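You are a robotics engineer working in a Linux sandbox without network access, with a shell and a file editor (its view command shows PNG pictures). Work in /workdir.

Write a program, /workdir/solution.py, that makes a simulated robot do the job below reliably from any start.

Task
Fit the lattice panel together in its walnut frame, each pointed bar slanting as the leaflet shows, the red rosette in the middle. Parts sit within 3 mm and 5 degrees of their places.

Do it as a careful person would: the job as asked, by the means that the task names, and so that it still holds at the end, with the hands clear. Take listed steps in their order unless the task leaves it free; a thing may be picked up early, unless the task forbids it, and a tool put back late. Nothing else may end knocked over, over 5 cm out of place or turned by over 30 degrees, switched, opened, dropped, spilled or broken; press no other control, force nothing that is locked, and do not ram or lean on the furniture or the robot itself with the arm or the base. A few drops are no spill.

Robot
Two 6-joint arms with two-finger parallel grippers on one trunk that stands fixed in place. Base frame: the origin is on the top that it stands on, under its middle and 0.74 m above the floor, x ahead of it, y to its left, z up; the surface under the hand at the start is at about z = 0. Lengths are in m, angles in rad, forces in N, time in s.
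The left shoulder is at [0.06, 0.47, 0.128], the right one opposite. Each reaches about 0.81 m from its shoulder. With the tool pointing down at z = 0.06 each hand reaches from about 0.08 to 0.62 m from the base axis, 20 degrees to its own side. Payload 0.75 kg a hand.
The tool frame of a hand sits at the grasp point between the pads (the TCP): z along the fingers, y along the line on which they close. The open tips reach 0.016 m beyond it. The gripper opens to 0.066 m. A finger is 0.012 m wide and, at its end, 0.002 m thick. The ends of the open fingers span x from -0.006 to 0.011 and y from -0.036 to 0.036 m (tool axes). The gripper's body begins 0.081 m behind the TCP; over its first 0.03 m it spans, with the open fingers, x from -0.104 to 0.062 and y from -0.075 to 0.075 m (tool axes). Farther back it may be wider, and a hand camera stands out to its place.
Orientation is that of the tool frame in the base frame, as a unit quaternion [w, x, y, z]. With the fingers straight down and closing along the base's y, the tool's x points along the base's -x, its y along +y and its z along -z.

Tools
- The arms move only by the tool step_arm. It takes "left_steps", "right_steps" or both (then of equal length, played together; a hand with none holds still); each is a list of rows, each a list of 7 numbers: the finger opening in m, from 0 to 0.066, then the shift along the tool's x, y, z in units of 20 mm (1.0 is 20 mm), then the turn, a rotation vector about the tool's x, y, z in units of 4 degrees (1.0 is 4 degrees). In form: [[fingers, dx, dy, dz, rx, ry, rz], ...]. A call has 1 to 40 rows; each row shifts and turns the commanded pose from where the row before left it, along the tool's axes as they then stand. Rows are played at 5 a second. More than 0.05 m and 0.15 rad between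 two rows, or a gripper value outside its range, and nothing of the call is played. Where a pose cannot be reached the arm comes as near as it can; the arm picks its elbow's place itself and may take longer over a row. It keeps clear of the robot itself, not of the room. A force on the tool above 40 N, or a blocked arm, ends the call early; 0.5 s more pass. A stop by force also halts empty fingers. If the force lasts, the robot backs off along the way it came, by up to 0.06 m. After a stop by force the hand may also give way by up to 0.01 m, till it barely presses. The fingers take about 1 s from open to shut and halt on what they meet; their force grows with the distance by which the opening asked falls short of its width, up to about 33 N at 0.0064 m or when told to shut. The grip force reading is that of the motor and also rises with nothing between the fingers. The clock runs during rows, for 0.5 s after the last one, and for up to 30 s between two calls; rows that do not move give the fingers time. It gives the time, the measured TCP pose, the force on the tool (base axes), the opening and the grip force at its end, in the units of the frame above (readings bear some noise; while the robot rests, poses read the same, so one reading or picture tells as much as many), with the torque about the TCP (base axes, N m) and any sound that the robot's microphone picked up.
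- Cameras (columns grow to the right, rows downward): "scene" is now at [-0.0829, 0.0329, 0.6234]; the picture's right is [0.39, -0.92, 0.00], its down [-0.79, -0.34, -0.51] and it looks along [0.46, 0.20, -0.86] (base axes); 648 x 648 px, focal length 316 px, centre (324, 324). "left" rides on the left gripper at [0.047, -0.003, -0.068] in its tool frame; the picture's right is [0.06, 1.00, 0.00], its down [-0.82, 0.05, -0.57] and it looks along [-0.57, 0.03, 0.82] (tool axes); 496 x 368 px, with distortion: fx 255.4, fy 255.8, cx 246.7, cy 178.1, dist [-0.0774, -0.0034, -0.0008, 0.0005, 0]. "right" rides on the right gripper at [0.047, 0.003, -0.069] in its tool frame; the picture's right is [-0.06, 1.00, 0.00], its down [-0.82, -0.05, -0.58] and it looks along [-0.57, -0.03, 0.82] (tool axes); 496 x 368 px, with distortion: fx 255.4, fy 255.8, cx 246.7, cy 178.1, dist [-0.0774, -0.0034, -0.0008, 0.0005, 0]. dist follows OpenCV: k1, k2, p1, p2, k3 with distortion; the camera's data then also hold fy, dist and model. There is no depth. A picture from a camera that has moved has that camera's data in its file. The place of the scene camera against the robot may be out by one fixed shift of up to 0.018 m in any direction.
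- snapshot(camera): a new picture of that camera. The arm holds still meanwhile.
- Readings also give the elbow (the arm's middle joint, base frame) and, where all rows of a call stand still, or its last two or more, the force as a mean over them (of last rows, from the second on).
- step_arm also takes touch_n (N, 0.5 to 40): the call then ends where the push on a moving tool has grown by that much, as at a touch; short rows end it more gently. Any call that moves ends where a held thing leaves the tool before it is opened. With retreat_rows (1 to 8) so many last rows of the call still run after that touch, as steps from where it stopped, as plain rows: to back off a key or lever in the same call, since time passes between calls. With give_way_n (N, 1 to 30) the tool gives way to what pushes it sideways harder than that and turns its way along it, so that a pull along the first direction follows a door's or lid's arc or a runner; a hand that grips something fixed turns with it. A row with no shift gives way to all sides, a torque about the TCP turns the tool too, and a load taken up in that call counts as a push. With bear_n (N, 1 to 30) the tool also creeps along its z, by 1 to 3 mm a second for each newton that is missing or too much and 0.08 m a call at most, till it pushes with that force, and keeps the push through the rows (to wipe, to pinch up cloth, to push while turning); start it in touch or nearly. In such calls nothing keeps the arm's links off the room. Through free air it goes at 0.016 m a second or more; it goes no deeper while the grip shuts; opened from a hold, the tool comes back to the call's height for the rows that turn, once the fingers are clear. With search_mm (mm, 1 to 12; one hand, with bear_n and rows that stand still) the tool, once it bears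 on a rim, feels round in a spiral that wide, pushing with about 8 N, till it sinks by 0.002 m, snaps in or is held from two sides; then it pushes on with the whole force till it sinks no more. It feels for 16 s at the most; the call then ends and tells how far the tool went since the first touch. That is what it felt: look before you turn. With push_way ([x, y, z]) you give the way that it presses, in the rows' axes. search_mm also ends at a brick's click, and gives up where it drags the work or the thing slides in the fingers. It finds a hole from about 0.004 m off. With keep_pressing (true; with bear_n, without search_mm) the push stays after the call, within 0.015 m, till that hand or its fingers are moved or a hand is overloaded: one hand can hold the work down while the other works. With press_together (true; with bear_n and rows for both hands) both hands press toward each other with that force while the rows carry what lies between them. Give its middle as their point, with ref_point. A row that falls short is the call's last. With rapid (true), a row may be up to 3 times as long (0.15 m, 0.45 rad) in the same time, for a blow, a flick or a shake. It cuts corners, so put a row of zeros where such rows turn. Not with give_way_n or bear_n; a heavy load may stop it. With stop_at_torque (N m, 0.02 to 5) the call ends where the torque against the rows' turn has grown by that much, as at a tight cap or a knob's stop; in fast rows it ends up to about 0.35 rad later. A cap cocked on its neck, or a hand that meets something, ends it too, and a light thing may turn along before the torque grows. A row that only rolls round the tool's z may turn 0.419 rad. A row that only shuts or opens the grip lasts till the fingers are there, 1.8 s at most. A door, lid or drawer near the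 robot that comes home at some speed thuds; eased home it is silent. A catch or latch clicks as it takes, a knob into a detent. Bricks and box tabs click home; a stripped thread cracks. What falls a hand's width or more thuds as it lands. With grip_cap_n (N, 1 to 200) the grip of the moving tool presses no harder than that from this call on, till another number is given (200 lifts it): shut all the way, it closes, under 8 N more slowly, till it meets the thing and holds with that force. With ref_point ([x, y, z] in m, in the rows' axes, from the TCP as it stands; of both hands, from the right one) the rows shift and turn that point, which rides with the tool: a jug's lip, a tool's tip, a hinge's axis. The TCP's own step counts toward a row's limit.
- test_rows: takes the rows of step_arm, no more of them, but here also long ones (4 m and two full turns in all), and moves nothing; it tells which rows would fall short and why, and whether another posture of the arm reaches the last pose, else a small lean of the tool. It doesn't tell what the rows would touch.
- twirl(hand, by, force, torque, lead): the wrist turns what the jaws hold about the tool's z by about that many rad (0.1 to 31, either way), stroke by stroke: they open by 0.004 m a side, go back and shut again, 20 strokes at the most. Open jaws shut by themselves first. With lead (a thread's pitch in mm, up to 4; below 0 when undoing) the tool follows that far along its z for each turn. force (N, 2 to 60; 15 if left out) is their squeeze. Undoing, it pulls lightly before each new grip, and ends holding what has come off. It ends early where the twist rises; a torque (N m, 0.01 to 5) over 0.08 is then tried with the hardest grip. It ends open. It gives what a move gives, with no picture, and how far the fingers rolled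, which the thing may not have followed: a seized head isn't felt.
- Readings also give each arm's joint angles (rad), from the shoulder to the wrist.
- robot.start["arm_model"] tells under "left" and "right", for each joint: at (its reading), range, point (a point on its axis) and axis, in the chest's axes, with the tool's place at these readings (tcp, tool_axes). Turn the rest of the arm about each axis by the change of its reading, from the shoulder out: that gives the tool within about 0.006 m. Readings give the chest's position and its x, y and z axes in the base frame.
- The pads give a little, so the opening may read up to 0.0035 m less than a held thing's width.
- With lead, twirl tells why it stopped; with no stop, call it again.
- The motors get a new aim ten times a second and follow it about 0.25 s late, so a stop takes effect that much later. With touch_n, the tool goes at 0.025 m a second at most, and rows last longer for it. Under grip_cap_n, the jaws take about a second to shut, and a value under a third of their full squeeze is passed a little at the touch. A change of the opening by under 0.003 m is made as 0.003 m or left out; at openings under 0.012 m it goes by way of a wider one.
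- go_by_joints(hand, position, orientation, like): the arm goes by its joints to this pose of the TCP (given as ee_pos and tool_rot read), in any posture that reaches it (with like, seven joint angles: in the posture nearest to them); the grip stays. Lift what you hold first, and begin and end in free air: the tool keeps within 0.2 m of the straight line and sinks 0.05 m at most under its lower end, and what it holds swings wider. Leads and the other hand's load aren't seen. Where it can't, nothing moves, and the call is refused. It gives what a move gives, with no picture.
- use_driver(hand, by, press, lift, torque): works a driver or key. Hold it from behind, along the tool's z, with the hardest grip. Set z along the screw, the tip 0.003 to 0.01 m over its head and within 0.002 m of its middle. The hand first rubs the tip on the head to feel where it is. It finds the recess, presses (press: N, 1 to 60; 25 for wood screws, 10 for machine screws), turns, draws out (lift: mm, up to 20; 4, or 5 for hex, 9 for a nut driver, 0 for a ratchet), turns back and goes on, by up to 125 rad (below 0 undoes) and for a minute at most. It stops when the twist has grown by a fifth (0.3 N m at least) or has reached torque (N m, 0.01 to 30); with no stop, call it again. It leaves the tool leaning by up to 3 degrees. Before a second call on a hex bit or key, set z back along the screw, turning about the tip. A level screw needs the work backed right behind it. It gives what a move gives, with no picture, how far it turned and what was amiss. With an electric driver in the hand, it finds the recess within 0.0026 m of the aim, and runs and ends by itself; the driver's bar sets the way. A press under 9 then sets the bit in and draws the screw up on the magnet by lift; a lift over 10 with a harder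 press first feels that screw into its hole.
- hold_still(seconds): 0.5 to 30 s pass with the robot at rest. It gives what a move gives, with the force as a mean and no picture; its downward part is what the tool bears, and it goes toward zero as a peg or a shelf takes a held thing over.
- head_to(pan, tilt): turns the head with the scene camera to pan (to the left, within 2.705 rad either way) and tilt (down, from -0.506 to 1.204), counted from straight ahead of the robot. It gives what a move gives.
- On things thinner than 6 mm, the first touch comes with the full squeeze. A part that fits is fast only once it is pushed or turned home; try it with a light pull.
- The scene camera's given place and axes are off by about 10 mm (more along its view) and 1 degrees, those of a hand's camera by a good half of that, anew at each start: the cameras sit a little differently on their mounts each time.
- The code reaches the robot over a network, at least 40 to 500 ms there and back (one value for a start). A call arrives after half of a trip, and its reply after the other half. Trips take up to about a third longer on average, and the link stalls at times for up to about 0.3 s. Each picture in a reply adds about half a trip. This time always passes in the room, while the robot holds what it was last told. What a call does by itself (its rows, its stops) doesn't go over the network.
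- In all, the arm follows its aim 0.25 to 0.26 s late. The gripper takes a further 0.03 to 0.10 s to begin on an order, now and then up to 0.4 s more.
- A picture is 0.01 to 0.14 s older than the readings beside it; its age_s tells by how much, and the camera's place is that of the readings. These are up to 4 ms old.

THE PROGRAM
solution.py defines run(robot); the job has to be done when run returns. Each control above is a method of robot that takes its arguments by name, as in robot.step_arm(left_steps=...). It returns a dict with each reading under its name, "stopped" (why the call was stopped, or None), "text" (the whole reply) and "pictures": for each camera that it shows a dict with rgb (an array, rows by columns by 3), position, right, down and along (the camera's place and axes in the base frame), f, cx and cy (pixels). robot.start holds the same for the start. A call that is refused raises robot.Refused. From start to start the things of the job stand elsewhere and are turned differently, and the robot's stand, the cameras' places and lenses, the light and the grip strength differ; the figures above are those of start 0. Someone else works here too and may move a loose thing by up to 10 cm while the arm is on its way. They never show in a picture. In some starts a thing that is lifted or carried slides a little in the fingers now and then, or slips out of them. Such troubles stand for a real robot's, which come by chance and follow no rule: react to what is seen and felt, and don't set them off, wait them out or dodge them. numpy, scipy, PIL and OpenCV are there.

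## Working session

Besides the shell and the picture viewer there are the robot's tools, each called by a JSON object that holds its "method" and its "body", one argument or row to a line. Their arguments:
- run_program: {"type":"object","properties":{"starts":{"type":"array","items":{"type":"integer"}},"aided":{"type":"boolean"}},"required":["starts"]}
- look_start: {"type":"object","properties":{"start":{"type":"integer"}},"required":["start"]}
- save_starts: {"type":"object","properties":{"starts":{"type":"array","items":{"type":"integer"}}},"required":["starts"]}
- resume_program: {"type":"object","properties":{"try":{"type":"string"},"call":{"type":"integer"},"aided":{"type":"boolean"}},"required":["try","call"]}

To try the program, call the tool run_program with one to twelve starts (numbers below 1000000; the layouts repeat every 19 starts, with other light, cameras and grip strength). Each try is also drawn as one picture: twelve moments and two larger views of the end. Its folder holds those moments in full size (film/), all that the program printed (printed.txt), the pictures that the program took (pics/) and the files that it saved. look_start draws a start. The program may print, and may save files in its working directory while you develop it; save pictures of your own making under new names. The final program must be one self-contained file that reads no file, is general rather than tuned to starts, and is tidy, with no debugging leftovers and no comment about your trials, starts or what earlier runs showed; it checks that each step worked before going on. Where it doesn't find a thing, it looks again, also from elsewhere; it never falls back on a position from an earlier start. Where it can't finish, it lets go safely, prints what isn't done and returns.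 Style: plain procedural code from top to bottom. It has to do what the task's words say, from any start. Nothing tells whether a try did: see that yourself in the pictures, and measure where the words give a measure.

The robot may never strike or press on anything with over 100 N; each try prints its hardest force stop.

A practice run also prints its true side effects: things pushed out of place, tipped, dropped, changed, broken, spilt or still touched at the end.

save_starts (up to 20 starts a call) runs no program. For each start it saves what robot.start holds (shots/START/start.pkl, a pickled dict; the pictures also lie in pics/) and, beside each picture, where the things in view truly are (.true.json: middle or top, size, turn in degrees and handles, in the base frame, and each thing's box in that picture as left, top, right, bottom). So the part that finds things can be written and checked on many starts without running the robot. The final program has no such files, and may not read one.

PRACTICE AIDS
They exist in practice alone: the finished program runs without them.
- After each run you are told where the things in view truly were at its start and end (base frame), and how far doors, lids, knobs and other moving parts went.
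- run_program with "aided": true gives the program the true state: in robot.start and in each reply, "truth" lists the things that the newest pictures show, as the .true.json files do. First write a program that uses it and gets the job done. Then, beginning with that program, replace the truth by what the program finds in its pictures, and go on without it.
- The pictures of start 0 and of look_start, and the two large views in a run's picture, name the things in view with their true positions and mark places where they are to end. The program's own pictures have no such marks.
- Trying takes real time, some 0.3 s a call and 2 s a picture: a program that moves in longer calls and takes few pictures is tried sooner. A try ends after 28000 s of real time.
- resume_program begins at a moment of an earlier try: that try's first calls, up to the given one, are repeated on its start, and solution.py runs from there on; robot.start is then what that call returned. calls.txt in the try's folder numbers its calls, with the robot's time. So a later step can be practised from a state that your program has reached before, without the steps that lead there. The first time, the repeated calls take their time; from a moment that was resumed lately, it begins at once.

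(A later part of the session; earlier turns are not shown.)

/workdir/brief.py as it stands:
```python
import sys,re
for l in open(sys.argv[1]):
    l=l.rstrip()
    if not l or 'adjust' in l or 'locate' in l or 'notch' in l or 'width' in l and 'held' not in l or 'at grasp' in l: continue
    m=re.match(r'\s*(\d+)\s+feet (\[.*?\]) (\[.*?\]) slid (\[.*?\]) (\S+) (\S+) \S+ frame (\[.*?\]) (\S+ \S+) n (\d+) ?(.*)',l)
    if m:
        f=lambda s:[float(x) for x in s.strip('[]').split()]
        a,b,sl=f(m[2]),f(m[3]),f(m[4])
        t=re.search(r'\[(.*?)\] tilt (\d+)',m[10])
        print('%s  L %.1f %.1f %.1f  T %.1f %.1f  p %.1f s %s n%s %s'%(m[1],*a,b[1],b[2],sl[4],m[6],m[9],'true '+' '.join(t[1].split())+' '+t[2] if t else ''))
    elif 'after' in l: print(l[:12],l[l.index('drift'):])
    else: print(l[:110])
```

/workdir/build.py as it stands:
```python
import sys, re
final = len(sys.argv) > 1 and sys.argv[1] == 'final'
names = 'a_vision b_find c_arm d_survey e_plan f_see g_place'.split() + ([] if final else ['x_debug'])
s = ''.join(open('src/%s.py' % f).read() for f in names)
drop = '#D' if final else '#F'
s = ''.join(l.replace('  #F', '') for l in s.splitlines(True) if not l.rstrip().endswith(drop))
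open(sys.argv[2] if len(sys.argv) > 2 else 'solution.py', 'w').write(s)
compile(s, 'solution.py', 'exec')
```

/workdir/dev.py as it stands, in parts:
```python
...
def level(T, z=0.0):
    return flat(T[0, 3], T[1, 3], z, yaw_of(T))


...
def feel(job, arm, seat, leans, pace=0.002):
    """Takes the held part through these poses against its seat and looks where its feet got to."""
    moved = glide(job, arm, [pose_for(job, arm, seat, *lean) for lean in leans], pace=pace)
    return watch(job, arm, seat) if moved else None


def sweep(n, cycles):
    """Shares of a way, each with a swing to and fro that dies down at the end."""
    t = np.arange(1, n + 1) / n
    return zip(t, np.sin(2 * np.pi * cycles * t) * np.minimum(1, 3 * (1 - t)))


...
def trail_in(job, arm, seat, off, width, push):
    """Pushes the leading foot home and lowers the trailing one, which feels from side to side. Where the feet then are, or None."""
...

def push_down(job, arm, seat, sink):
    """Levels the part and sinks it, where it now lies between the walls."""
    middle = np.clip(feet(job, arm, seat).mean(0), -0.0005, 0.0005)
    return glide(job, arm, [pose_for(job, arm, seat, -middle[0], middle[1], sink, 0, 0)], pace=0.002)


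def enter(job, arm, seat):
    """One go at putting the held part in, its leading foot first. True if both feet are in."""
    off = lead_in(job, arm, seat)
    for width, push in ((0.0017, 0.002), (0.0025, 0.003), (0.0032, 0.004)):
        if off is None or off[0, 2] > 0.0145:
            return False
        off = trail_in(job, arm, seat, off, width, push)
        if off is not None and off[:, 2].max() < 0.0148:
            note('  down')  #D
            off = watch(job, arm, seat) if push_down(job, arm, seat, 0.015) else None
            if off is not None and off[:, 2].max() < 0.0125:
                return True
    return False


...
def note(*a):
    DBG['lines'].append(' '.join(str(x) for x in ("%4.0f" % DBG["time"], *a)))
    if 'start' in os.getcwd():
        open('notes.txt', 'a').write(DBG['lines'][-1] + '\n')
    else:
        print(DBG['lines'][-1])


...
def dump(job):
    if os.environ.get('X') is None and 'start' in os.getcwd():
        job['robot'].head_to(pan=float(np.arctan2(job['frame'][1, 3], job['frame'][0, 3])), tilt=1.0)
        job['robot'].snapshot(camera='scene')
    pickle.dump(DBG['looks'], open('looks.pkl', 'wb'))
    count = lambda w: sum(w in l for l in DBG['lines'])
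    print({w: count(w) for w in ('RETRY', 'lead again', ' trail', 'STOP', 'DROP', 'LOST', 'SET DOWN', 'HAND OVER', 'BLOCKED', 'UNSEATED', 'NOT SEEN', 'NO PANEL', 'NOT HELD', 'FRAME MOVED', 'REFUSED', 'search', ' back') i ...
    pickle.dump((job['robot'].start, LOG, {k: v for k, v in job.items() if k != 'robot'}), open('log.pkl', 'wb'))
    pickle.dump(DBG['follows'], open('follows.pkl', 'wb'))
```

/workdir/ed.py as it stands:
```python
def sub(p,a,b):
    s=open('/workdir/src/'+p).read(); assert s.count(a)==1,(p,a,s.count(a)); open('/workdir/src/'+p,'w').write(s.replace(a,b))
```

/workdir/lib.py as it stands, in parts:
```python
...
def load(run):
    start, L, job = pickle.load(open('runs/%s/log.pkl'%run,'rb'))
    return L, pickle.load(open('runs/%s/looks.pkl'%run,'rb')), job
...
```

```bash
cd /workdir; grep -h -a 'note None\|STOP\|REFUSED' runs/021_*/notes.txt | cut -c1-300; echo; python3 brief.py runs/021_start323/notes.txt > /tmp/b;  n=$(grep -n LOST /tmp/b | head -1 | cut -d: -f1); sed -n "$((n-8)),$((n+10))p" /tmp/b | cut -c1-130; echo; grep -a -e move -e DROP -e search -e LOST -e fallen -e 'NO ' -e 'NOT ' -e RETRY -e BLOCK -e HAND -e SET runs/021_start212/notes.txt | cut -c1-170
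```

```text
 762 note None ["left hand out of reach, approached as far as the arm can: row 8 (row 8: the arm would meet the robot's body; short by 0.004 m and 0.017 rad)"]

 622   down
625  L -0.4 -0.6 3.3  T -0.2 3.4  p -0.1 s 0.85 n136 true -0.7 -0.6 3.7 0
627  L -0.5 0.2 -0.1  T 0.3 -0.3  p 0.2 s 0.87 n137 true 0.2 -0.1 -0.3 0
 627   release [-0.1 -0.3]
 632   after drift [4.6 5.6]
 632 move bar [ 443. -243.    9.] -> [-64. -64.] right pitch 23 cost 7.4 direct 7.4
 643 held slid [ 1.  -1.4  0.7 -0.1  0.8 -0. ] 0.87 0.87 34 width 6.9
 643 SET DOWN
 660 LOST 0.066
 672 survey [318.3 156.3] ['bar']
 686 inspect 0.94/44/-1.4 0.95/33/-1.7 0.96/31/-1.6 0.89/21/-1.9 0.93/37/-1.6 0.94/27/-1.9 0.97/22/-1.8 0.85/1
 690 inspect 0.93/35/-1.6 0.92/42/-1.5 0.93/31/-1.8 0.89/19/-2.0 0.90/36/-1.9 0.87/9/-2.3 0.94/20/-1.7 0.98/14
 695 inspect 0.94/34/-1.5 0.92/43/-2.5 0.87/24/-1.7 0.81/20/-1.5 0.89/37/-2.3 0.97/17/-1.2 0.97/18/-1.4 0.95/1
 695 fallen flat_bar [430.6 124.2  12.9] yaw -49 lean [-2.6 18.2] support 0.41 met 5 n 145 true [385. 108.  15
 695 search 0 [('bar', 206, -23, 9)] [1, 1, 1, 1, 1, 1, 1, 1, 1, 1, 1, 1, 0]
 695 move bar [206. -24.   9.] -> [-64. -64.] left pitch 0 cost 0.0 direct 0.0
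 710 held slid [ 0.1 -0.2  1.9  0.5  0.4 -0.3] 0.98 0.98 30 width 6.9
714  L -2.0 -0.4 40.5  T -0.8 49.8  p 0.3 s 0.86 n151 true 0.2 -0.1 45.7 7
 714   hover

  69 move strip [353.5 159.5   9. ] -> [-32.   0.] left pitch 0 cost 0.5 direct 0.5
  79 move strip [362.5 207.5   9. ] -> [32.  0.] left pitch 0 cost 0.0 direct 0.0
 118 move strip [359.5 243.5   9. ] -> [-32.   0.] left pitch 0 cost 0.2 direct 0.2
 122 move strip [137.5  27.5   9. ] -> [-32.   0.] left pitch 0 cost 2.0 direct 2.0
 139 DROP lower [256.8   9.4  60.5] frame [347.2  -5.8]
 139 LOST 0.0
 171 fallen strip [214.8  26.8   4.2] yaw 78 lean [89.   0.1] support 0.94 met 133 n 20 true [215.  28.   4.] yaw -101.0 tilt 90
 171 search 0 [('strip', 353, 159, 9), ('strip', 359, 243, 9), ('strip', 212, 24, 9)] [1, 0, 0, 0, 0, 0, 0, 0, 0, 0, 0, 0, 0]
 171 move strip [212.5  24.5   9. ] -> [-32.   0.] right pitch 0 cost 0.1 direct 0.1
 190 fallen flat_strip [162.  -11.8   2.6] yaw 79 lean [-0.5  0.3] support 0.58 met 32 n 24 true [156. -47.   4.] yaw -101.0 tilt 90
 190 move strip [359.5 243.5   9. ] -> [-32.   0.] left pitch 0 cost 0.5 direct 0.5
 205 move strip [353.5 159.5   9. ] -> [-32.   0.] left pitch 0 cost 0.0 direct 0.0
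 239 fallen flat_strip [ 503.6 -141.3   16.8] yaw 90 lean [-6.4 -1.5] support 0.42 met 20 n 31 true [380.  -4.  15.] yaw -94.0 tilt 0
 239 search 0 [('strip', 353, 159, 9), ('strip', 359, 243, 9), ('strip', 155, -47, 9)] [1, 0, 0, 0, 0, 0, 0, 0, 0, 0, 0, 0, 0]
 239 move strip [359.5 243.5   9. ] -> [-32.   0.] left pitch 0 cost 0.5 direct 0.5
 262 move strip [353.5 159.5   9. ] -> [-32.   0.] left pitch 0 cost 0.0 direct 0.0
 264 move strip [155.5 -47.5   9. ] -> [-32.   0.] left pitch 12 cost 1.0 direct 1.0
 270 fallen flat_strip [155.  -48.5   5.6] yaw 79 lean [-1.  -0.4] support 0.84 met 57 n 38 true [156. -47.   4.] yaw -101.0 tilt 90
 270 move flat_strip [155.  -48.5   5.6] -> [-32.   0.] right pitch 0 cost 7.1 direct 7.1
 288 fallen flat_strip [154.7 -48.5   2.9] yaw 78 lean [-0.3 -0.4] support 0.83 met 39 n 42 true [156. -47.   4.] yaw -101.0 tilt 90
 302 HAND OVER (array([ 0.2, -0.1,  0.1]), np.float64(-150.00000000000003))
 323 SET DOWN
 338 move lower [130. 150.   9.] -> [-32.   0.] left pitch 0 cost 0.0 direct 0.0
 377 move upper [350.9 159.9   9. ] -> [ 0. 32.] left pitch 0 cost 0.2 direct 0.2
 394 DROP upper [349.7  40.5  68.9] frame [348.   -5.8]
 394 LOST 0.0
 426 fallen flat_strip [347.6  59.4  28.3] yaw -8 lean [0.5 0. ] support 0.95 met 83 n 66 true [348.  62.  28.] yaw -8.0 tilt 90
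 426 search 0 [('strip', 359, 243, 9), ('flat_strip', 347, 59, 28)] [1, 1, 0, 0, 0, 0, 0, 0, 0, 0, 0, 0, 0]
 426 move flat_strip [347.6  59.4  28.3] -> [ 0. 32.] left pitch 0 cost 12.5 direct 12.5
 458 HAND OVER (array([ 0.3, -0.1,  0.1]), np.float64(29.999999999999996))
 479 SET DOWN
 495 move strip [359.5 243.5   9. ] -> [ 0. 32.] left pitch 0 cost 0.5 direct 0.5
 538 move upper [180.  50.   9.] -> [  0. -32.] left pitch 0 cost 0.7 direct 0.7
 556 DROP upper [344.7  -5.1  54.6] frame [346.1  -1.1]
 556 LOST 0.0
 590 fallen flat_strip [345.9  -6.3  31.6] yaw 2 lean [90.3 -0. ] support 0.92 met 75 n 92 true [347.  -3.  31.] yaw 3.0 tilt 178
 590 search 0 [('flat_strip', 345, -6, 31)] [1, 1, 1, 0, 0, 0, 0, 0, 0, 0, 0, 0, 0]
 643 fallen flat_strip [345.8  -6.3  31.6] yaw 2 lean [90.2 -0. ] support 0.92 met 74 n 98 true [347.  -3.  31.] yaw 3.0 tilt 178
 643 search 0 [('flat_strip', 345, -6, 31)] [1, 1, 1, 0, 0, 0, 0, 0, 0, 0, 0, 0, 0]
 696 fallen flat_strip [345.8  -6.4  31.6] yaw 2 lean [90.1 -0. ] support 0.92 met 75 n 104 true [347.  -3.  31.] yaw 3.0 tilt 178
 696 search 1 [('flat_strip', 345, -6, 31)] [1, 1, 1, 0, 0, 0, 0, 0, 0, 0, 0, 0, 0]
 808 fallen strip [345.8  -6.1  31.6] yaw 2 lean [ 0.6 -0.1] support 0.89 met 97 n 110 true [347.  -3.  31.] yaw 3.0 tilt 178
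 808 search 2 [('strip', 545, -329, 9), ('strip', 560, -320, 9), ('strip', 602, 186, 9), ('strip', 581, -296, 9), ('strip', 518, 54, 9), ('flat_strip', 632, -452, 4), ('f
 808 move strip [345.8  -6.1  31.6] -> [  0. -32.] right pitch 0 cost 12.5 direct 12.5
 836 move strip [346.5  -5.4  29.9] -> [  0. -32.] right pitch 0 cost 17.0 direct 17.0
 847   RETRY
 874 move rosette [344.5 399.5  13. ] -> [0. 0.] left pitch 12 cost 1.3 direct 1.3
 922 move bar [ 458. -366.    9.] -> [-64.   0.] right pitch 0 cost 0.5 direct 0.5
 943 DROP bar [ 451.  -353.1   67.5] frame [347.   -1.8]
 943 LOST 0.0
 972 fallen bar [442.3   0.1  31.2] yaw 81 lean [-1.9  1.9] support 0.26 met 12 n 145 true [ 349. -205.    9.] yaw 64.0 tilt 0
 972 search 0 [('bar', 206, -413, 9), ('bar', 50, -233, 9), ('bar', 254, -296, 9), ('bar', 350, -308, 9), ('bar', 260, -200, 9), ('bar', 443, -344, 9), ('bar', 347, -206,
 972 move bar [ 350. -309.    9.] -> [  0. -64.] right pitch 0 cost 0.6 direct 0.6
1020 move bar [ 254. -297.    9.] -> [ 64. -64.] right pitch 0 cost 0.0 direct 0.0
1054 move bar [ 347. -207.    9.] -> [-64. -64.] right pitch 0 cost 0.0 direct 0.0
1088 move bar [ 260. -201.    9.] -> [-64.   0.] right pitch 0 cost 0.0 direct 0.0
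1123 move bar [ 443. -345.    9.] -> [-64.  64.] right pitch 12 cost 1.7 direct 1.7
1129 fallen flat_bar [ 448.7 -346.5    4.9] yaw 24 lean [3.7 0.4] support 0.96 met 47 n 195 true [ 453. -343.    4.] yaw -156.0 tilt 90
1129 move bar [ 443. -252.    9.] -> [ 0. 64.] right pitch 23 cost 2.0 direct 2.0
1168 move bar [ 206. -414.    9.] -> [-64.  64.] right pitch -23 cost 2.7 direct 2.7
1208 move bar [  50. -234.    9.] -> [64.  0.] right pitch 23 cost 7.8 direct 7.8
1245 move flat_bar [ 448.7 -346.5    4.9] -> [64. 64.] right pitch 0 cost 5.9 direct inf
1258 HAND OVER (array([ 0.3, -0.1,  0.1]), np.float64(-150.00000000000003))
1281 SET DOWN
1295 move bar [130. 100.   9.] -> [64. 64.] left pitch 12 cost 0.8 direct 0.8
```

```bash
cd /workdir; python3 - <<'E'
import pickle,numpy as np
np.set_printoptions(precision=3,suppress=True,linewidth=200)
S,L,J=pickle.load(open('runs/021_start323/log.pkl','rb'))
for n,kw,r in L:
    if 'time' in r and 640<r['time']<662: print(n,r['time'],[len(v) for v in kw.values() if isinstance(v,list)],r['right_ee_pos'],r['right_gripper_width'],r['right_wrist_force'],r['stopped'])
for f in pickle.load(open('runs/021_start323/follows.pkl','rb')):
    if 640<f['time']<662: print(f['time'],f['caller'])
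E
grep -a -B3 -A3 'LOST' runs/021_start323/notes.txt | cut -c1-200
```

```text
step_arm 640.1 [5] [0.4374, -0.2362, 0.0223] 0.0261 [-4.7, -3.2, 1.0] None
step_arm 641.4 [1] [0.4378, -0.2363, 0.0225] 0.0069 [-5.6, -4.0, 0.5] None
step_arm 642.9 [4] [0.4385, -0.2373, 0.0516] 0.0069 [-0.3, 0.9, -3.8] None
step_arm 645.5 [2] [0.4394, -0.2385, 0.0785] 0.0069 [0.3, 0.3, -3.8] None
step_arm 651.9 [28] [0.2078, -0.0228, 0.0528] 0.0069 [0.6, 2.1, 1.7] None
step_arm 653.4 [4] [0.2037, -0.0235, 0.0214] 0.0069 [-0.1, 1.1, 2.8] None
step_arm 654.9 [4] [0.2042, -0.0235, 0.0178] 0.0069 [1.1, 1.4, 9.3] None
step_arm 657.0 [2] [0.2042, -0.0231, 0.0177] 0.0198 [1.6, 2.4, -0.2] None
step_arm 658.6 [4] [0.21, -0.0208, 0.0371] 0.0198 [0.0, 0.0, -3.5] None
step_arm 660.2 [2] [0.2112, -0.0186, 0.0762] 0.066 [-0.5, 1.2, -4.0] None
640.1 ['glide', 'fetch', 'bring']
642.9 ['glide', 'fetch', 'bring']
645.5 ['glide', 'swing', 'travel']
651.9 ['swing', 'travel', 'set_down']
653.4 ['glide', 'set_down', 'bring']
654.9 ['glide', 'set_down', 'bring']
658.6 ['glide', 'let_go', 'set_down']
660.2 ['glide', 'let_go', 'set_down']
 641 width 6.9
 643 held slid [ 1.  -1.4  0.7 -0.1  0.8 -0. ] 0.87 0.87 34 width 6.9
 643 SET DOWN
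 660 LOST 0.066
 672 survey [318.3 156.3] ['bar']
 686 inspect 0.94/44/-1.4 0.95/33/-1.7 0.96/31/-1.6 0.89/21/-1.9 0.93/37/-1.6 0.94/27/-1.9 0.97/22/-1.8 0.85/11/-2.9 0.88/19/-3.5 0.89/8/-3.0 0.86/13/-1.9 0.96/19/-1.3 -
 690 inspect 0.93/35/-1.6 0.92/42/-1.5 0.93/31/-1.8 0.89/19/-2.0 0.90/36/-1.9 0.87/9/-2.3 0.94/20/-1.7 0.98/14/-1.4 0.99/23/-1.1 0.97/14/-1.8 0.96/21/-3.4 0.89/20/-1.4 -
```

```bash
cd /workdir; python3 - <<'E'
from ed import sub
sub('g_place.py','''def push_down(''','''def ease_in(job, arm, seat, off):
    """Frees a bar that is wedged at a slant: draws its leading foot up and works it down nearly level. Where the feet then are, or None."""
    note('  ease')  #D
    deep, side = 0.02 - off[1, 2], np.clip(off[:, 1].mean(), -0.0005, 0.0005)
    leans = [(-0.001, side, deep + 0.009 * t, 0.025 * (1 - t), 0.02 * w) for t, w in sweep(24, 3)]
    return feel(job, arm, seat, [(0, side, deep, 0.025, 0)] + leans)


def push_down(''')
sub('g_place.py','''        off = trail_in(job, arm, seat, off, width, push)
''','''        off = trail_in(job, arm, seat, off, width, push)
        if off is not None and arm['kind'] == 'bar' and 0.0125 < off[1, 2] < 0.0172:
            off = ease_in(job, arm, seat, off)
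''')
sub('x_debug.py',"' trail', 'STOP'","' trail', ' ease', 'STOP'")
E
python3 build.py; python3 build.py dbg dev.py; (OMP_NUM_THREADS=1 python3 ksim.py 304 313 2 > ka.out 2>&1 & OMP_NUM_THREADS=1 python3 ksim.py 336 345 2 > kb.out 2>&1; wait); cat ka.out kb.out | sed 's/np.float64//g' | cut -c1-230
```

```text
304 2304 pp OK {'rows': 1914, 'SET DOWN': 2}
305 2305 pp OK {'rows': 1779, 'SET DOWN': 1}
306 2306 pp OK {'rows': 1746, 'SET DOWN': 1}
307 2307 pp OK {'rows': 1648, 'SET DOWN': 1}
308 2308 pp OK {'rows': 1709, 'SET DOWN': 1}
309 2309 pp OK {'rows': 1697}
310 2310 Fp OK {'rows': 1663}
311 2311 pp OK {'rows': 1659}
312 2312 pp OK {'rows': 1645}
336 2336 pp OK {'rows': 1611}
337 2337 pp OK {'rows': 1857, 'SET DOWN': 2}
338 2338 pp OK {'rows': 1893, 'SET DOWN': 2}
339 2339 pp OK {'rows': 1662, 'SET DOWN': 1}
340 2340 pp OK {'rows': 1787, 'SET DOWN': 2}
341 2341 pp OK {'rows': 1611}
342 2342 pp OK {'rows': 1832, 'SET DOWN': 2}
343 2343 pp OK {'rows': 1743, 'SET DOWN': 1}
344 2344 pp OK {'rows': 1734, 'SET DOWN': 1}
```

{"method": "run_program", "body": {
  "starts": [314,308,209,210,211,208,312,103,400,401,402,403],
  "aided": true
}}

```text
start 314: the program ran to its end; ended at 681 s after 437 calls; force stops 0; side effects: none; picture: runs/022_start314/film.png
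truly, at the start (base frame, m): walnut lattice frame middle [0.374, 0.041, 0.011], turned -87.0 degrees; notched maple strip middle [0.263, 0.207, 0.009], turned -167.0 degrees; notched maple strip middle [0.298, 0.291, 0.009], turned -1.0 degrees; notched maple strip middle [0.334, 0.257, 0.009], turned -1.0 degrees; notched maple strip middle [0.334, 0.382, 0.009], turned -34.0 degrees; pointed oak bar middle [0.122, -0.113, 0.009], turned 59.0 degrees; pointed oak bar middle [0.29, -0.097, 0.009], turned 2.0 degrees; pointed oak bar middle [0.242, -0.262, 0.009], turned -122.0 degrees; pointed oak bar middle [0.541, -0.258, 0.009], turned 81.0 degrees; pointed oak bar middle [0.159, 0.067, 0.009], turned 128.0 degrees; pointed oak bar middle [0.303, -0.33, 0.009], turned 179.0 degrees; pointed oak bar middle [0.325, -0.179, 0.009], turned -116.0 degrees; pointed oak bar middle [0.395, -0.176, 0.009], turned -117.0 degrees; red rosette middle [0.512, 0.447, 0.013], turned -178.0 degrees; leaflet middle [0.603, 0.06, 0.133], turned -90.0 degrees; red caul middle [0.305, -0.415, 0.015], turned -90.0 degrees
truly, at the end (base frame, m): walnut lattice frame middle [0.383, 0.047, 0.011], turned -87.0 degrees; notched maple strip middle [0.352, 0.045, 0.015], turned 93.0 degrees; notched maple strip middle [0.385, 0.015, 0.015], turned 3.0 degrees; notched maple strip middle [0.416, 0.048, 0.015], turned -87.0 degrees; notched maple strip middle [0.382, 0.079, 0.015], turned 3.0 degrees; pointed oak bar middle [0.448, 0.05, 0.015], turned 138.0 degrees; pointed oak bar middle [0.444, 0.114, 0.015], turned -42.0 degrees; pointed oak bar middle [0.323, -0.02, 0.015], turned -42.0 degrees; pointed oak bar middle [0.319, 0.044, 0.015], turned 138.0 degrees; pointed oak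 bar middle [0.38, 0.111, 0.015], turned 48.0 degrees; pointed oak bar middle [0.451, -0.013, 0.015], turned -133.0 degrees; pointed oak bar middle [0.387, -0.017, 0.015], turned -132.0 degrees; pointed oak bar middle [0.316, 0.108, 0.015], turned -132.0 degrees; red rosette middle [0.384, 0.047, 0.019], turned 51.0 degrees; checkered strip middle [0.305, -0.472, 0.009], turned -90.0 degrees; red caul middle [0.305, -0.415, 0.015], turned -90.0 degrees
The panel is complete.
{' trail': 13, ' ease': 1} cpu 74

start 308: the program ran to its end; ended at 796 s after 469 calls; force stops 0; side effects: none; picture: runs/022_start308/film.png
truly, at the start (base frame, m): walnut lattice frame middle [0.362, 0.126, 0.011], turned -88.0 degrees; notched maple strip middle [0.163, 0.23, 0.009], turned -92.0 degrees; notched maple strip middle [0.371, 0.344, 0.009], turned 5.0 degrees; notched maple strip middle [0.292, 0.261, 0.009], turned 3.0 degrees; notched maple strip middle [0.343, 0.394, 0.009], turned -5.0 degrees; pointed oak bar middle [0.278, -0.116, 0.009], turned 104.0 degrees; pointed oak bar middle [0.138, -0.246, 0.009], turned -156.0 degrees; pointed oak bar middle [0.43, -0.053, 0.009], turned -10.0 degrees; pointed oak bar middle [0.141, 0.078, 0.009], turned -38.0 degrees; pointed oak bar middle [0.134, -0.074, 0.009], turned 89.0 degrees; pointed oak bar middle [0.268, -0.246, 0.009], turned 75.0 degrees; pointed oak bar middle [0.329, -0.236, 0.009], turned -100.0 degrees; pointed oak bar middle [0.411, -0.168, 0.009], turned -146.0 degrees; red rosette middle [0.216, 0.486, 0.013], turned -171.0 degrees; red caul middle [0.305, -0.365, 0.015], turned -90.0 degrees; leaflet middle [0.616, 0.053, 0.133], turned -90.0 degrees
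truly, at the end (base frame, m): walnut lattice frame middle [0.365, 0.123, 0.011], turned -90.0 degrees; notched maple strip middle [0.397, 0.123, 0.015], turned -90.0 degrees; notched maple strip middle [0.365, 0.091, 0.015], turned 0.0 degrees; notched maple strip middle [0.334, 0.123, 0.015], turned -90.0 degrees; notched maple strip middle [0.366, 0.155, 0.015], turned 0.0 degrees; pointed oak bar middle [0.302, 0.188, 0.015], turned 44.0 degrees; pointed oak bar middle [0.43, 0.186, 0.015], turned 135.0 degrees; pointed oak bar middle [0.302, 0.123, 0.015], turned 135.0 degrees; pointed oak bar middle [0.366, 0.187, 0.015], turned -135.0 degrees; pointed oak bar middle [0.43, 0.122, 0.015], turned 135.0 degrees; pointed oak bar middle [0.365, 0.059, 0.015], turned 44.0 degrees; pointed oak bar middle [0.429, 0.059, 0.015], turned -136.0 degrees; pointed oak bar middle [0.301, 0.059, 0.015], turned -45.0 degrees; red rosette middle [0.366, 0.123, 0.019], turned 54.0 degrees; checkered strip middle [0.306, -0.48, 0.009], turned 90.0 degrees; checkered strip middle [0.305, -0.422, 0.009], turned -90.0 degrees
The panel is complete.
{' trail': 14, 'SET DOWN': 1, 'BLOCKED': 1} cpu 79

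start 209: the program ran to its end; ended at 1120 s after 641 calls; force stops 0; side effects: none; picture: runs/022_start209/film.png
truly, at the start (base frame, m): walnut lattice frame middle [0.337, 0.203, 0.011], turned 101.0 degrees; notched maple strip middle [0.216, 0.636, 0.009], turned -163.0 degrees; notched maple strip middle [0.366, 0.378, 0.009], turned 13.0 degrees; notched maple strip middle [0.545, 0.456, 0.009], turned 14.0 degrees; notched maple strip middle [0.315, 0.429, 0.009], turned 2.0 degrees; pointed oak bar middle [0.141, -0.193, 0.009], turned 133.0 degrees; pointed oak bar middle [0.151, 0.085, 0.009], turned -89.0 degrees; pointed oak bar middle [0.199, -0.065, 0.009], turned 5.0 degrees; pointed oak bar middle [0.328, -0.265, 0.009], turned 171.0 degrees; pointed oak bar middle [0.143, 0.194, 0.009], turned -141.0 degrees; pointed oak bar middle [0.331, 0.003, 0.009], turned 83.0 degrees; pointed oak bar middle [0.441, -0.239, 0.009], turned -169.0 degrees; pointed oak bar middle [0.452, -0.002, 0.009], turned -28.0 degrees; red rosette middle [0.223, 0.516, 0.013], turned -49.0 degrees; leaflet middle [0.615, 0.108, 0.133], turned -89.0 degrees; red caul middle [0.305, -0.315, 0.015], turned -90.0 degrees
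truly, at the end (base frame, m): 
The panel is complete.
{' trail': 13, ' ease': 1, 'DROP': 3, 'LOST': 3, 'SET DOWN': 4, 'HAND OVER': 2, 'BLOCKED': 1, 'search': 3} cpu 212

start 210: the program ran to its end; ended at 1264 s after 615 calls; force stops 0; side effects: none; picture: runs/022_start210/film.png
truly, at the start (base frame, m): walnut lattice frame middle [0.305, 0.176, 0.011], turned -86.0 degrees; notched maple strip middle [0.346, 0.312, 0.009], turned 0.0 degrees; notched maple strip middle [0.271, 0.4, 0.009], turned -13.0 degrees; notched maple strip middle [0.401, 0.349, 0.009], turned -3.0 degrees; notched maple strip middle [0.391, 0.469, 0.009], turned -2.0 degrees; pointed oak bar middle [0.513, 0.012, 0.009], turned -19.0 degrees; pointed oak bar middle [0.372, -0.025, 0.009], turned 142.0 degrees; pointed oak bar middle [0.216, -0.263, 0.009], turned 4.0 degrees; pointed oak bar middle [0.434, -0.177, 0.009], turned -173.0 degrees; pointed oak bar middle [0.376, -0.255, 0.009], turned 157.0 degrees; pointed oak bar middle [0.281, -0.194, 0.009], turned 17.0 degrees; pointed oak bar middle [0.213, 0.013, 0.009], turned 10.0 degrees; pointed oak bar middle [0.312, -0.012, 0.009], turned 98.0 degrees; red rosette middle [0.411, 0.53, 0.013], turned -147.0 degrees; leaflet middle [0.62, 0.269, 0.133], turned -91.0 degrees; red caul middle [0.305, -0.315, 0.015], turned -90.0 degrees
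truly, at the end (base frame, m): walnut lattice frame middle [0.238, 0.175, 0.011], turned -92.0 degrees; notched maple strip middle [0.206, 0.175, 0.015], turned -92.0 degrees; notched maple strip middle [0.237, 0.142, 0.015], turned 178.0 degrees; notched maple strip middle [0.27, 0.174, 0.015], turned -91.0 degrees; notched maple strip middle [0.239, 0.206, 0.015], turned 178.0 degrees; pointed oak bar middle [0.174, 0.176, 0.015], turned 133.0 degrees; pointed oak bar middle [0.24, 0.239, 0.015], turned 44.0 degrees; pointed oak bar middle [0.236, 0.11, 0.015], turned -137.0 degrees; pointed oak bar middle [0.177, 0.24, 0.015], turned -136.0 degrees; pointed oak bar middle [0.3, 0.109, 0.015], turned -137.0 degrees; pointed oak bar middle [0.172, 0.113, 0.015], turned 134.0 degrees; pointed oak bar middle [0.304, 0.237, 0.015], turned 134.0 degrees; pointed oak bar middle [0.302, 0.173, 0.015], turned 134.0 degrees; red rosette middle [0.238, 0.175, 0.019], turned 104.0 degrees; checkered strip middle [0.3, -0.488, 0.009], turned -90.0 degrees; checkered strip middle [0.306, -0.43, 0.009], turned 90.0 degrees
The panel is complete.
{' trail': 13, 'DROP': 4, 'LOST': 4, 'SET DOWN': 2, 'HAND OVER': 2, 'search': 4} cpu 169

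start 211: the program ran to its end; ended at 1297 s after 636 calls; force stops 0; side effects: none; picture: runs/022_start211/film.png
truly, at the start (base frame, m): walnut lattice frame middle [0.353, -0.079, 0.011], turned -177.0 degrees; notched maple strip middle [0.217, 0.156, 0.009], turned 8.0 degrees; notched maple strip middle [0.321, 0.221, 0.009], turned 0.0 degrees; notched maple strip middle [0.254, 0.089, 0.009], turned -173.0 degrees; notched maple strip middle [0.349, 0.268, 0.009], turned -13.0 degrees; pointed oak bar middle [0.176, -0.127, 0.009], turned 14.0 degrees; pointed oak bar middle [0.128, -0.045, 0.009], turned -166.0 degrees; pointed oak bar middle [0.462, -0.453, 0.009], turned 124.0 degrees; pointed oak bar middle [0.254, -0.248, 0.009], turned 34.0 degrees; pointed oak bar middle [0.422, -0.27, 0.009], turned 41.0 degrees; pointed oak bar middle [0.042, -0.26, 0.009], turned 54.0 degrees; pointed oak bar middle [0.293, -0.335, 0.009], turned 24.0 degrees; pointed oak bar middle [0.539, -0.336, 0.009], turned 158.0 degrees; red rosette middle [0.194, 0.357, 0.013], turned -176.0 degrees; leaflet middle [0.592, 0.08, 0.133], turned -91.0 degrees; red caul middle [0.305, -0.515, 0.015], turned -90.0 degrees
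truly, at the end (base frame, m): walnut lattice frame middle [0.352, -0.081, 0.011], turned -177.0 degrees; notched maple strip middle [0.32, -0.082, 0.015], turned 93.0 degrees; notched maple strip middle [0.353, -0.113, 0.015], turned 3.0 degrees; notched maple strip middle [0.383, -0.079, 0.015], turned -87.0 degrees; notched maple strip middle [0.35, -0.049, 0.015], turned 3.0 degrees; pointed oak bar middle [0.418, -0.141, 0.015], turned -133.0 degrees; pointed oak bar middle [0.413, -0.014, 0.015], turned -42.0 degrees; pointed oak bar middle [0.287, -0.084, 0.015], turned -42.0 degrees; pointed oak bar middle [0.354, -0.145, 0.015], turned 47.0 degrees; pointed oak bar middle [0.348, -0.016, 0.015], turned 47.0 degrees; pointed oak bar middle [0.415, -0.077, 0.015], turned 138.0 degrees; pointed oak bar middle [0.285, -0.02, 0.015], turned 48.0 degrees; pointed oak bar middle [0.291, -0.147, 0.015], turned 138.0 degrees; red rosette middle [0.351, -0.081, 0.019], turned 136.0 degrees; red caul middle [0.305, -0.515, 0.015], turned -90.0 degrees; checkered strip middle [0.305, -0.572, 0.009], turned -90.0 degrees
The panel is complete.
{'RETRY': 2, ' trail': 19, 'DROP': 4, 'LOST': 4, 'SET DOWN': 1, 'HAND OVER': 1, 'search': 4, ' back': 1} cpu 203

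start 208: the program ran to its end; ended at 1255 s after 619 calls; force stops 0; side effects: none; picture: runs/022_start208/film.png
truly, at the start (base frame, m): walnut lattice frame middle [0.346, 0.007, 0.011], turned -92.0 degrees; notched maple strip middle [0.165, 0.187, 0.009], turned 114.0 degrees; notched maple strip middle [0.362, 0.249, 0.009], turned -8.0 degrees; notched maple strip middle [0.372, 0.2, 0.009], turned 0.0 degrees; notched maple strip middle [0.439, 0.314, 0.009], turned -13.0 degrees; pointed oak bar middle [0.103, -0.11, 0.009], turned 59.0 degrees; pointed oak bar middle [0.317, -0.209, 0.009], turned -1.0 degrees; pointed oak bar middle [0.14, -0.332, 0.009], turned -137.0 degrees; pointed oak bar middle [0.279, -0.326, 0.009], turned -146.0 degrees; pointed oak bar middle [0.297, -0.127, 0.009], turned -4.0 degrees; pointed oak bar middle [0.414, -0.18, 0.009], turned 28.0 degrees; pointed oak bar middle [0.123, 0.039, 0.009], turned 18.0 degrees; pointed oak bar middle [0.219, -0.206, 0.009], turned 127.0 degrees; red rosette middle [0.396, 0.421, 0.013], turned 77.0 degrees; leaflet middle [0.615, -0.022, 0.133], turned -89.0 degrees; red caul middle [0.305, -0.465, 0.015], turned -90.0 degrees
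truly, at the end (base frame, m): walnut lattice frame middle [0.352, 0.01, 0.011], turned -94.0 degrees; notched maple strip middle [0.384, 0.008, 0.015], turned 86.0 degrees; notched maple strip middle [0.354, 0.042, 0.015], turned -4.0 degrees; notched maple strip middle [0.32, 0.013, 0.015], turned -94.0 degrees; notched maple strip middle [0.35, -0.022, 0.015], turned 176.0 degrees; pointed oak bar middle [0.283, -0.049, 0.015], turned 131.0 degrees; pointed oak bar middle [0.347, -0.053, 0.015], turned 41.0 degrees; pointed oak bar middle [0.288, 0.015, 0.015], turned 131.0 degrees; pointed oak bar middle [0.42, 0.069, 0.015], turned -49.0 degrees; pointed oak bar middle [0.356, 0.075, 0.015], turned 41.0 degrees; pointed oak bar middle [0.411, -0.058, 0.015], turned 41.0 degrees; pointed oak bar middle [0.416, 0.005, 0.015], turned 131.0 degrees; pointed oak bar middle [0.292, 0.079, 0.015], turned 41.0 degrees; red rosette middle [0.352, 0.01, 0.019], turned -61.0 degrees; red caul middle [0.305, -0.465, 0.015], turned -90.0 degrees; checkered strip middle [0.305, -0.522, 0.009], turned -90.0 degrees
The panel is complete.
{'RETRY': 1, 'lead again': 1, ' trail': 16, 'DROP': 4, 'LOST': 4, 'SET DOWN': 2, 'HAND OVER': 2, 'search': 4} cpu 226

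start 312: the program ran to its end; ended at 744 s after 429 calls; force stops 0; side effects: none; picture: runs/022_start312/film.png
truly, at the start (base frame, m): walnut lattice frame middle [0.346, 0.061, 0.011], turned -87.0 degrees; notched maple strip middle [0.307, 0.235, 0.009], turned 16.0 degrees; notched maple strip middle [0.332, 0.303, 0.009], turned 8.0 degrees; notched maple strip middle [0.436, 0.396, 0.009], turned -172.0 degrees; notched maple strip middle [0.33, 0.345, 0.009], turned 0.0 degrees; pointed oak bar middle [0.248, -0.08, 0.009], turned -176.0 degrees; pointed oak bar middle [0.268, -0.244, 0.009], turned -162.0 degrees; pointed oak bar middle [0.128, -0.296, 0.009], turned -16.0 degrees; pointed oak bar middle [0.462, -0.121, 0.009], turned 96.0 degrees; pointed oak bar middle [0.378, -0.326, 0.009], turned 49.0 degrees; pointed oak bar middle [0.121, -0.165, 0.009], turned 170.0 degrees; pointed oak bar middle [0.177, 0.142, 0.009], turned -61.0 degrees; pointed oak bar middle [0.416, -0.224, 0.009], turned 161.0 degrees; red rosette middle [0.374, 0.473, 0.013], turned 112.0 degrees; red caul middle [0.305, -0.415, 0.015], turned -90.0 degrees; checkered strip middle [0.305, -0.472, 0.009], turned -90.0 degrees
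truly, at the end (base frame, m): walnut lattice frame middle [0.348, 0.053, 0.011], turned -88.0 degrees; notched maple strip middle [0.316, 0.053, 0.015], turned 92.0 degrees; notched maple strip middle [0.347, 0.085, 0.015], turned -178.0 degrees; notched maple strip middle [0.381, 0.054, 0.015], turned 92.0 degrees; notched maple strip middle [0.349, 0.021, 0.015], turned 1.0 degrees; pointed oak bar middle [0.413, 0.054, 0.015], turned 136.0 degrees; pointed oak bar middle [0.286, -0.012, 0.015], turned -43.0 degrees; pointed oak bar middle [0.346, 0.118, 0.015], turned -133.0 degrees; pointed oak bar middle [0.414, -0.009, 0.015], turned -134.0 degrees; pointed oak bar middle [0.35, -0.01, 0.015], turned 46.0 degrees; pointed oak bar middle [0.283, 0.116, 0.015], turned 47.0 degrees; pointed oak bar middle [0.411, 0.119, 0.015], turned -43.0 degrees; pointed oak bar middle [0.284, 0.051, 0.015], turned -44.0 degrees; red rosette middle [0.348, 0.053, 0.019], turned 112.0 degrees; red caul middle [0.305, -0.415, 0.015], turned -90.0 degrees; checkered strip middle [0.305, -0.472, 0.009], turned -90.0 degrees
The panel is complete.
{' trail': 13} cpu 70

start 103: the program ran to its end; ended at 720 s after 449 calls; force stops 0; side effects: none; picture: runs/022_start103/film.png
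truly, at the start (base frame, m): walnut lattice frame middle [0.346, 0.061, 0.011], turned -87.0 degrees; notched maple strip middle [0.307, 0.235, 0.009], turned 16.0 degrees; notched maple strip middle [0.332, 0.303, 0.009], turned 8.0 degrees; notched maple strip middle [0.436, 0.396, 0.009], turned -172.0 degrees; notched maple strip middle [0.33, 0.345, 0.009], turned 0.0 degrees; pointed oak bar middle [0.248, -0.08, 0.009], turned -176.0 degrees; pointed oak bar middle [0.268, -0.244, 0.009], turned -162.0 degrees; pointed oak bar middle [0.128, -0.296, 0.009], turned -16.0 degrees; pointed oak bar middle [0.462, -0.121, 0.009], turned 96.0 degrees; pointed oak bar middle [0.378, -0.326, 0.009], turned 49.0 degrees; pointed oak bar middle [0.121, -0.165, 0.009], turned 170.0 degrees; pointed oak bar middle [0.177, 0.142, 0.009], turned -61.0 degrees; pointed oak bar middle [0.416, -0.224, 0.009], turned 161.0 degrees; red rosette middle [0.374, 0.473, 0.013], turned 112.0 degrees; leaflet middle [0.61, 0.021, 0.133], turned -94.0 degrees; red caul middle [0.305, -0.415, 0.015], turned -90.0 degrees
truly, at the end (base frame, m): 
The panel is complete.
{' trail': 14} cpu 74

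start 400: the program ran to its end; ended at 789 s after 461 calls; force stops 0; side effects: none; picture: runs/022_start400/film.png
truly, at the start (base frame, m): walnut lattice frame middle [0.305, 0.176, 0.011], turned -86.0 degrees; notched maple strip middle [0.346, 0.312, 0.009], turned 0.0 degrees; notched maple strip middle [0.271, 0.4, 0.009], turned -13.0 degrees; notched maple strip middle [0.401, 0.349, 0.009], turned -3.0 degrees; notched maple strip middle [0.391, 0.469, 0.009], turned -2.0 degrees; pointed oak bar middle [0.513, 0.012, 0.009], turned -19.0 degrees; pointed oak bar middle [0.372, -0.025, 0.009], turned 142.0 degrees; pointed oak bar middle [0.216, -0.263, 0.009], turned 4.0 degrees; pointed oak bar middle [0.434, -0.177, 0.009], turned -173.0 degrees; pointed oak bar middle [0.376, -0.255, 0.009], turned 157.0 degrees; pointed oak bar middle [0.281, -0.194, 0.009], turned 17.0 degrees; pointed oak bar middle [0.213, 0.013, 0.009], turned 10.0 degrees; pointed oak bar middle [0.312, -0.012, 0.009], turned 98.0 degrees; red rosette middle [0.411, 0.53, 0.013], turned -147.0 degrees; red caul middle [0.305, -0.315, 0.015], turned -90.0 degrees; checkered strip middle [0.305, -0.372, 0.009], turned -90.0 degrees
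truly, at the end (base frame, m): 
The panel is complete.
{' trail': 13, 'SET DOWN': 1} cpu 78

start 401: the program ran to its end; ended at 992 s after 515 calls; force stops 0; side effects: none; picture: runs/022_start401/film.png
truly, at the start (base frame, m): walnut lattice frame middle [0.353, -0.079, 0.011], turned -177.0 degrees; notched maple strip middle [0.217, 0.156, 0.009], turned 8.0 degrees; notched maple strip middle [0.321, 0.221, 0.009], turned 0.0 degrees; notched maple strip middle [0.254, 0.089, 0.009], turned -173.0 degrees; notched maple strip middle [0.349, 0.268, 0.009], turned -13.0 degrees; pointed oak bar middle [0.176, -0.127, 0.009], turned 14.0 degrees; pointed oak bar middle [0.128, -0.045, 0.009], turned -166.0 degrees; pointed oak bar middle [0.462, -0.453, 0.009], turned 124.0 degrees; pointed oak bar middle [0.254, -0.248, 0.009], turned 34.0 degrees; pointed oak bar middle [0.422, -0.27, 0.009], turned 41.0 degrees; pointed oak bar middle [0.042, -0.26, 0.009], turned 54.0 degrees; pointed oak bar middle [0.293, -0.335, 0.009], turned 24.0 degrees; pointed oak bar middle [0.539, -0.336, 0.009], turned 158.0 degrees; red rosette middle [0.194, 0.357, 0.013], turned -176.0 degrees; leaflet middle [0.592, 0.08, 0.133], turned -91.0 degrees; red caul middle [0.305, -0.515, 0.015], turned -90.0 degrees
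truly, at the end (base frame, m): 
The panel is complete.
{'RETRY': 2, ' trail': 17, ' ease': 4, 'SET DOWN': 1, ' back': 1} cpu 86

start 402: the program ran to its end; ended at 678 s after 462 calls; force stops 0; side effects: none; picture: runs/022_start402/film.png
truly, at the start (base frame, m): walnut lattice frame middle [0.347, -0.002, 0.011], turned -94.0 degrees; notched maple strip middle [0.359, 0.209, 0.009], turned 0.0 degrees; notched maple strip middle [0.355, 0.245, 0.009], turned 7.0 degrees; notched maple strip middle [0.138, 0.027, 0.009], turned -79.0 degrees; notched maple strip middle [0.35, 0.162, 0.009], turned -13.0 degrees; pointed oak bar middle [0.26, -0.198, 0.009], turned -47.0 degrees; pointed oak bar middle [0.052, -0.233, 0.009], turned -47.0 degrees; pointed oak bar middle [0.461, -0.362, 0.009], turned -174.0 degrees; pointed oak bar middle [0.354, -0.303, 0.009], turned -127.0 degrees; pointed oak bar middle [0.257, -0.294, 0.009], turned -119.0 degrees; pointed oak bar middle [0.349, -0.205, 0.009], turned 64.0 degrees; pointed oak bar middle [0.444, -0.247, 0.009], turned 123.0 degrees; pointed oak bar middle [0.21, -0.413, 0.009], turned 30.0 degrees; red rosette middle [0.341, 0.403, 0.013], turned -39.0 degrees; red caul middle [0.305, -0.465, 0.015], turned -90.0 degrees; checkered strip middle [0.305, -0.522, 0.009], turned -90.0 degrees
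truly, at the end (base frame, m): walnut lattice frame middle [0.348, 0.003, 0.011], turned -95.0 degrees; notched maple strip middle [0.38, 0.0, 0.015], turned -95.0 degrees; notched maple strip middle [0.345, -0.028, 0.015], turned -5.0 degrees; notched maple strip middle [0.317, 0.006, 0.015], turned -95.0 degrees; notched maple strip middle [0.351, 0.035, 0.015], turned -5.0 degrees; pointed oak bar middle [0.284, 0.009, 0.015], turned -50.0 degrees; pointed oak bar middle [0.412, -0.002, 0.015], turned -50.0 degrees; pointed oak bar middle [0.279, -0.055, 0.015], turned -50.0 degrees; pointed oak bar middle [0.342, -0.06, 0.015], turned -140.0 degrees; pointed oak bar middle [0.406, -0.066, 0.015], turned -140.0 degrees; pointed oak bar middle [0.291, 0.073, 0.015], turned 40.0 degrees; pointed oak bar middle [0.354, 0.067, 0.015], turned -140.0 degrees; pointed oak bar middle [0.418, 0.06, 0.015], turned 130.0 degrees; red rosette middle [0.348, 0.003, 0.019], turned -90.0 degrees; red caul middle [0.305, -0.465, 0.015], turned -90.0 degrees; checkered strip middle [0.305, -0.522, 0.009], turned -90.0 degrees
The panel is complete.
{'lead again': 2, ' trail': 13, ' ease': 1, 'SET DOWN': 1} cpu 80

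start 403: the program ran to its end; ended at 873 s after 448 calls; force stops 0; side effects: none; picture: runs/022_start403/film.png
truly, at the start (base frame, m): walnut lattice frame middle [0.362, 0.126, 0.011], turned -88.0 degrees; notched maple strip middle [0.163, 0.23, 0.009], turned -92.0 degrees; notched maple strip middle [0.371, 0.344, 0.009], turned 5.0 degrees; notched maple strip middle [0.292, 0.261, 0.009], turned 3.0 degrees; notched maple strip middle [0.343, 0.394, 0.009], turned -5.0 degrees; pointed oak bar middle [0.278, -0.116, 0.009], turned 104.0 degrees; pointed oak bar middle [0.138, -0.246, 0.009], turned -156.0 degrees; pointed oak bar middle [0.43, -0.053, 0.009], turned -10.0 degrees; pointed oak bar middle [0.141, 0.078, 0.009], turned -38.0 degrees; pointed oak bar middle [0.134, -0.074, 0.009], turned 89.0 degrees; pointed oak bar middle [0.268, -0.246, 0.009], turned 75.0 degrees; pointed oak bar middle [0.329, -0.236, 0.009], turned -100.0 degrees; pointed oak bar middle [0.411, -0.168, 0.009], turned -146.0 degrees; red rosette middle [0.216, 0.486, 0.013], turned -171.0 degrees; red caul middle [0.305, -0.365, 0.015], turned -90.0 degrees; checkered strip middle [0.305, -0.422, 0.009], turned -90.0 degrees
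truly, at the end (base frame, m): 
The panel is complete.
{' trail': 13, 'SET DOWN': 1} cpu 80
```

```bash
cd /workdir; cp -r src old/src022; cp solution.py old/sol022.py; cat measure.py; python3 measure.py runs/022_*; grep -a -e survey -e 'FRAME' runs/022_start210/notes.txt | cut -c1-80; for s in 314 209 401 402; do echo == $s; python3 brief.py runs/022_start$s/notes.txt | grep -B1 -A3 ' ease' | cut -c1-100; done
```

```text
"""Measures the last true positions in an aided log against the places."""
import pickle, sys, numpy as np
def wrapped(a, p): return (a + p / 2) % p - p / 2
def measure(truth):
    fr = [t for t in truth if 'lattice frame' in t['name']]
    if not fr: return 'no frame'
    c, yaw = np.array(fr[0]['centre']), wrapped(fr[0]['yaw'], 90)
    a = np.radians(yaw); R = np.array([[np.cos(a), np.sin(a)], [-np.sin(a), np.cos(a)]])
    worst, turn, zs, cells, n = 0, 0, 0, {}, 0
    for t in truth:
        p = R @ (np.array(t['centre'][:2]) - c[:2]) * 1e3
        if np.abs(p).max() > 110 or 'frame' in t['name']: continue
        n += 1
        if 'maple' in t['name']:
            off = np.linalg.norm(p - np.round(p / 32) * 32); d = abs(wrapped(t['yaw'] - yaw, 90)); z = 15.3
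        elif 'oak' in t['name']:
            off = np.linalg.norm(p - np.round(p / 64) * 64); d = abs(wrapped(t['yaw'] - yaw - 45, 90)); z = 15.3
            cells[tuple(1 - np.round(p / 64).astype(int))] = '/' if wrapped(t['yaw'] - yaw, 180) < 0 else '\\'
        else:
            off = np.linalg.norm(p); d = 0; z = 19.3
        worst, turn, zs = max(worst, off), max(turn, d, min(t['tilt'], 180 - t['tilt'])), max(zs, abs(t['centre'][2] * 1e3 - z))
    return '%d parts, worst xy %.1f z %.1f turn %.0f  %s' % (n, worst, zs, turn, ' '.join(''.join(cells.get((r, c), '.') for c in range(3)) for r in range(3)))
if __name__ == '__main__':
    for d in sys.argv[1:]:
        try: s, log, job = pickle.load(open(d + '/log.pkl', 'rb'))
        except Exception as e: print(d, e); continue
        ts = [r['truth'] for n, kw, r in log if r.get('truth')]
        print(d, sum(p['done'] for p in job['places']), measure([t for t in ts if any('lattice frame' in x['name'] for x in t)][-1]) if ts else '')
runs/022_start103 13 13 parts, worst xy 1.1 z 0.3 turn 1  //\ \.\ \//
runs/022_start208 13 13 parts, worst xy 1.2 z 0.3 turn 0  //\ \.\ \//
runs/022_start209 13 13 parts, worst xy 1.5 z 0.7 turn 2  //\ \.\ \//
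runs/022_start210 13 13 parts, worst xy 1.4 z 0.3 turn 1  //\ \.\ \//
runs/022_start211 13 13 parts, worst xy 1.4 z 0.3 turn 1  //\ \.\ \//
runs/022_start308 13 13 parts, worst xy 1.4 z 0.3 turn 1  //\ \.\ \//
runs/022_start312 13 13 parts, worst xy 1.7 z 0.3 turn 1  //\ \.\ \//
runs/022_start314 13 13 parts, worst xy 1.2 z 0.3 turn 1  //\ \.\ \//
runs/022_start400 13 13 parts, worst xy 0.9 z 0.7 turn 1  //\ \.\ \//
runs/022_start401 13 13 parts, worst xy 1.7 z 0.3 turn 1  //\ \.\ \//
runs/022_start402 13 13 parts, worst xy 1.4 z 0.3 turn 0  //\ \.\ \//
runs/022_start403 13 13 parts, worst xy 1.6 z 0.7 turn 1  //\ \.\ \//
 400 survey [242.3 180.3] ['bar', 'bar', 'bar', 'bar', 'bar', 'bar', 'bar', 'bar
 711 survey [242.3 180.3] ['bar', 'bar', 'bar', 'bar']
 910 survey [242.3 172.3] ['bar']
 974 survey [242.3 172.3] ['bar']
== 314
421  L -2.5 0.8 5.9  T 0.6 14.6  p 1.1 s 0.84 n90 true -0.3 0.8 10.7 6
 421   ease
429  L -0.7 -0.3 7.3  T 0.1 8.1  p 0.1 s 0.83 n91 true -0.4 -0.6 7.7 1
 429   down
431  L -1.0 -0.1 5.4  T -0.3 6.1  p 0.1 s 0.88 n92 true -1.1 0.1 5.7 0
== 209
601  L -2.0 -0.5 4.6  T -0.3 14.2  p 1.7 s 0.85 n99 true -1. -0.5 9.7 8
 601   ease
610  L 0.1 0.2 4.4  T 0.1 6.9  p 1.2 s 0.85 n100 true -0.2 0.1 6.7 1
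 610   down
612  L 0.4 0.3 4.1  T 0.1 4.6  p 0.0 s 0.81 n101 true -0.2 0.1 6.7 1
== 401
478  L -1.8 -0.2 6.3  T 0.1 13.6  p -0.0 s 0.89 n73 true -0.8 -0.3 9.7 6
 478   ease
487  L -1.1 -0.0 7.9  T 0.3 8.9  p 0.0 s 0.90 n74 true -0.8 -0.3 8.7 1
 487   down
489  L -0.9 0.8 5.4  T 0.2 5.8  p -0.1 s 0.90 n75 true -1.5 0.5 5.7 1
--
736  L -2.2 -0.1 5.8  T 0.3 15.2  p 1.2 s 0.87 n138 true -1.3 -0.2 9.7 7
 736   ease
746  L -1.3 -0.2 7.8  T -0.0 13.6  p 3.4 s 0.90 n139 true 0.2 -0.2 10.7 5
 746   down
748  L -2.1 -0.0 8.4  T 0.6 15.6  p 4.4 s 0.86 n140 true -1.8 0.7 11.7 6
--
775  L -1.1 -0.3 6.9  T -0.3 14.5  p 0.1 s 0.90 n148 true 0.4 -0.1 9.7 6
 775   ease
785  L -1.4 -0.1 6.9  T 0.1 15.0  p 5.3 s 0.90 n149 true -1. 0.1 10.7 6
 785   home
788  L -1.5 0.6 13.7  T 0.7 26.7  p -0.0 s 0.91 n150 true -0.8 1.5 19.7 10
--
799  L -1.3 0.6 7.8  T 0.6 15.2  p 0.1 s 0.92 n151 true -1. 0.1 10.7 5
 799   ease
808  L -3.7 2.6 14.4  T 3.2 16.3  p 0.2 s 0.92 n152 true -4.2 2.6 14.7 2
 808   home
812  L -2.3 1.4 17.6  T 1.3 28.3  p -0.2 s 0.93 n153 true -1.4 2.3 22.7 8
== 402
642  L -0.9 -0.3 6.9  T -0.7 14.4  p 0.2 s 0.86 n156 true 0.2 -1. 10.7 5
 642   ease
650  L 0.2 0.5 6.0  T 0.4 6.7  p -0.0 s 0.82 n157 true 0.1 0.4 6.7 0
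 650   down
652  L -0.5 0.6 3.6  T 0.4 3.9  p -0.1 s 0.83 n158 true -1.3 0.2 3.7 0
```

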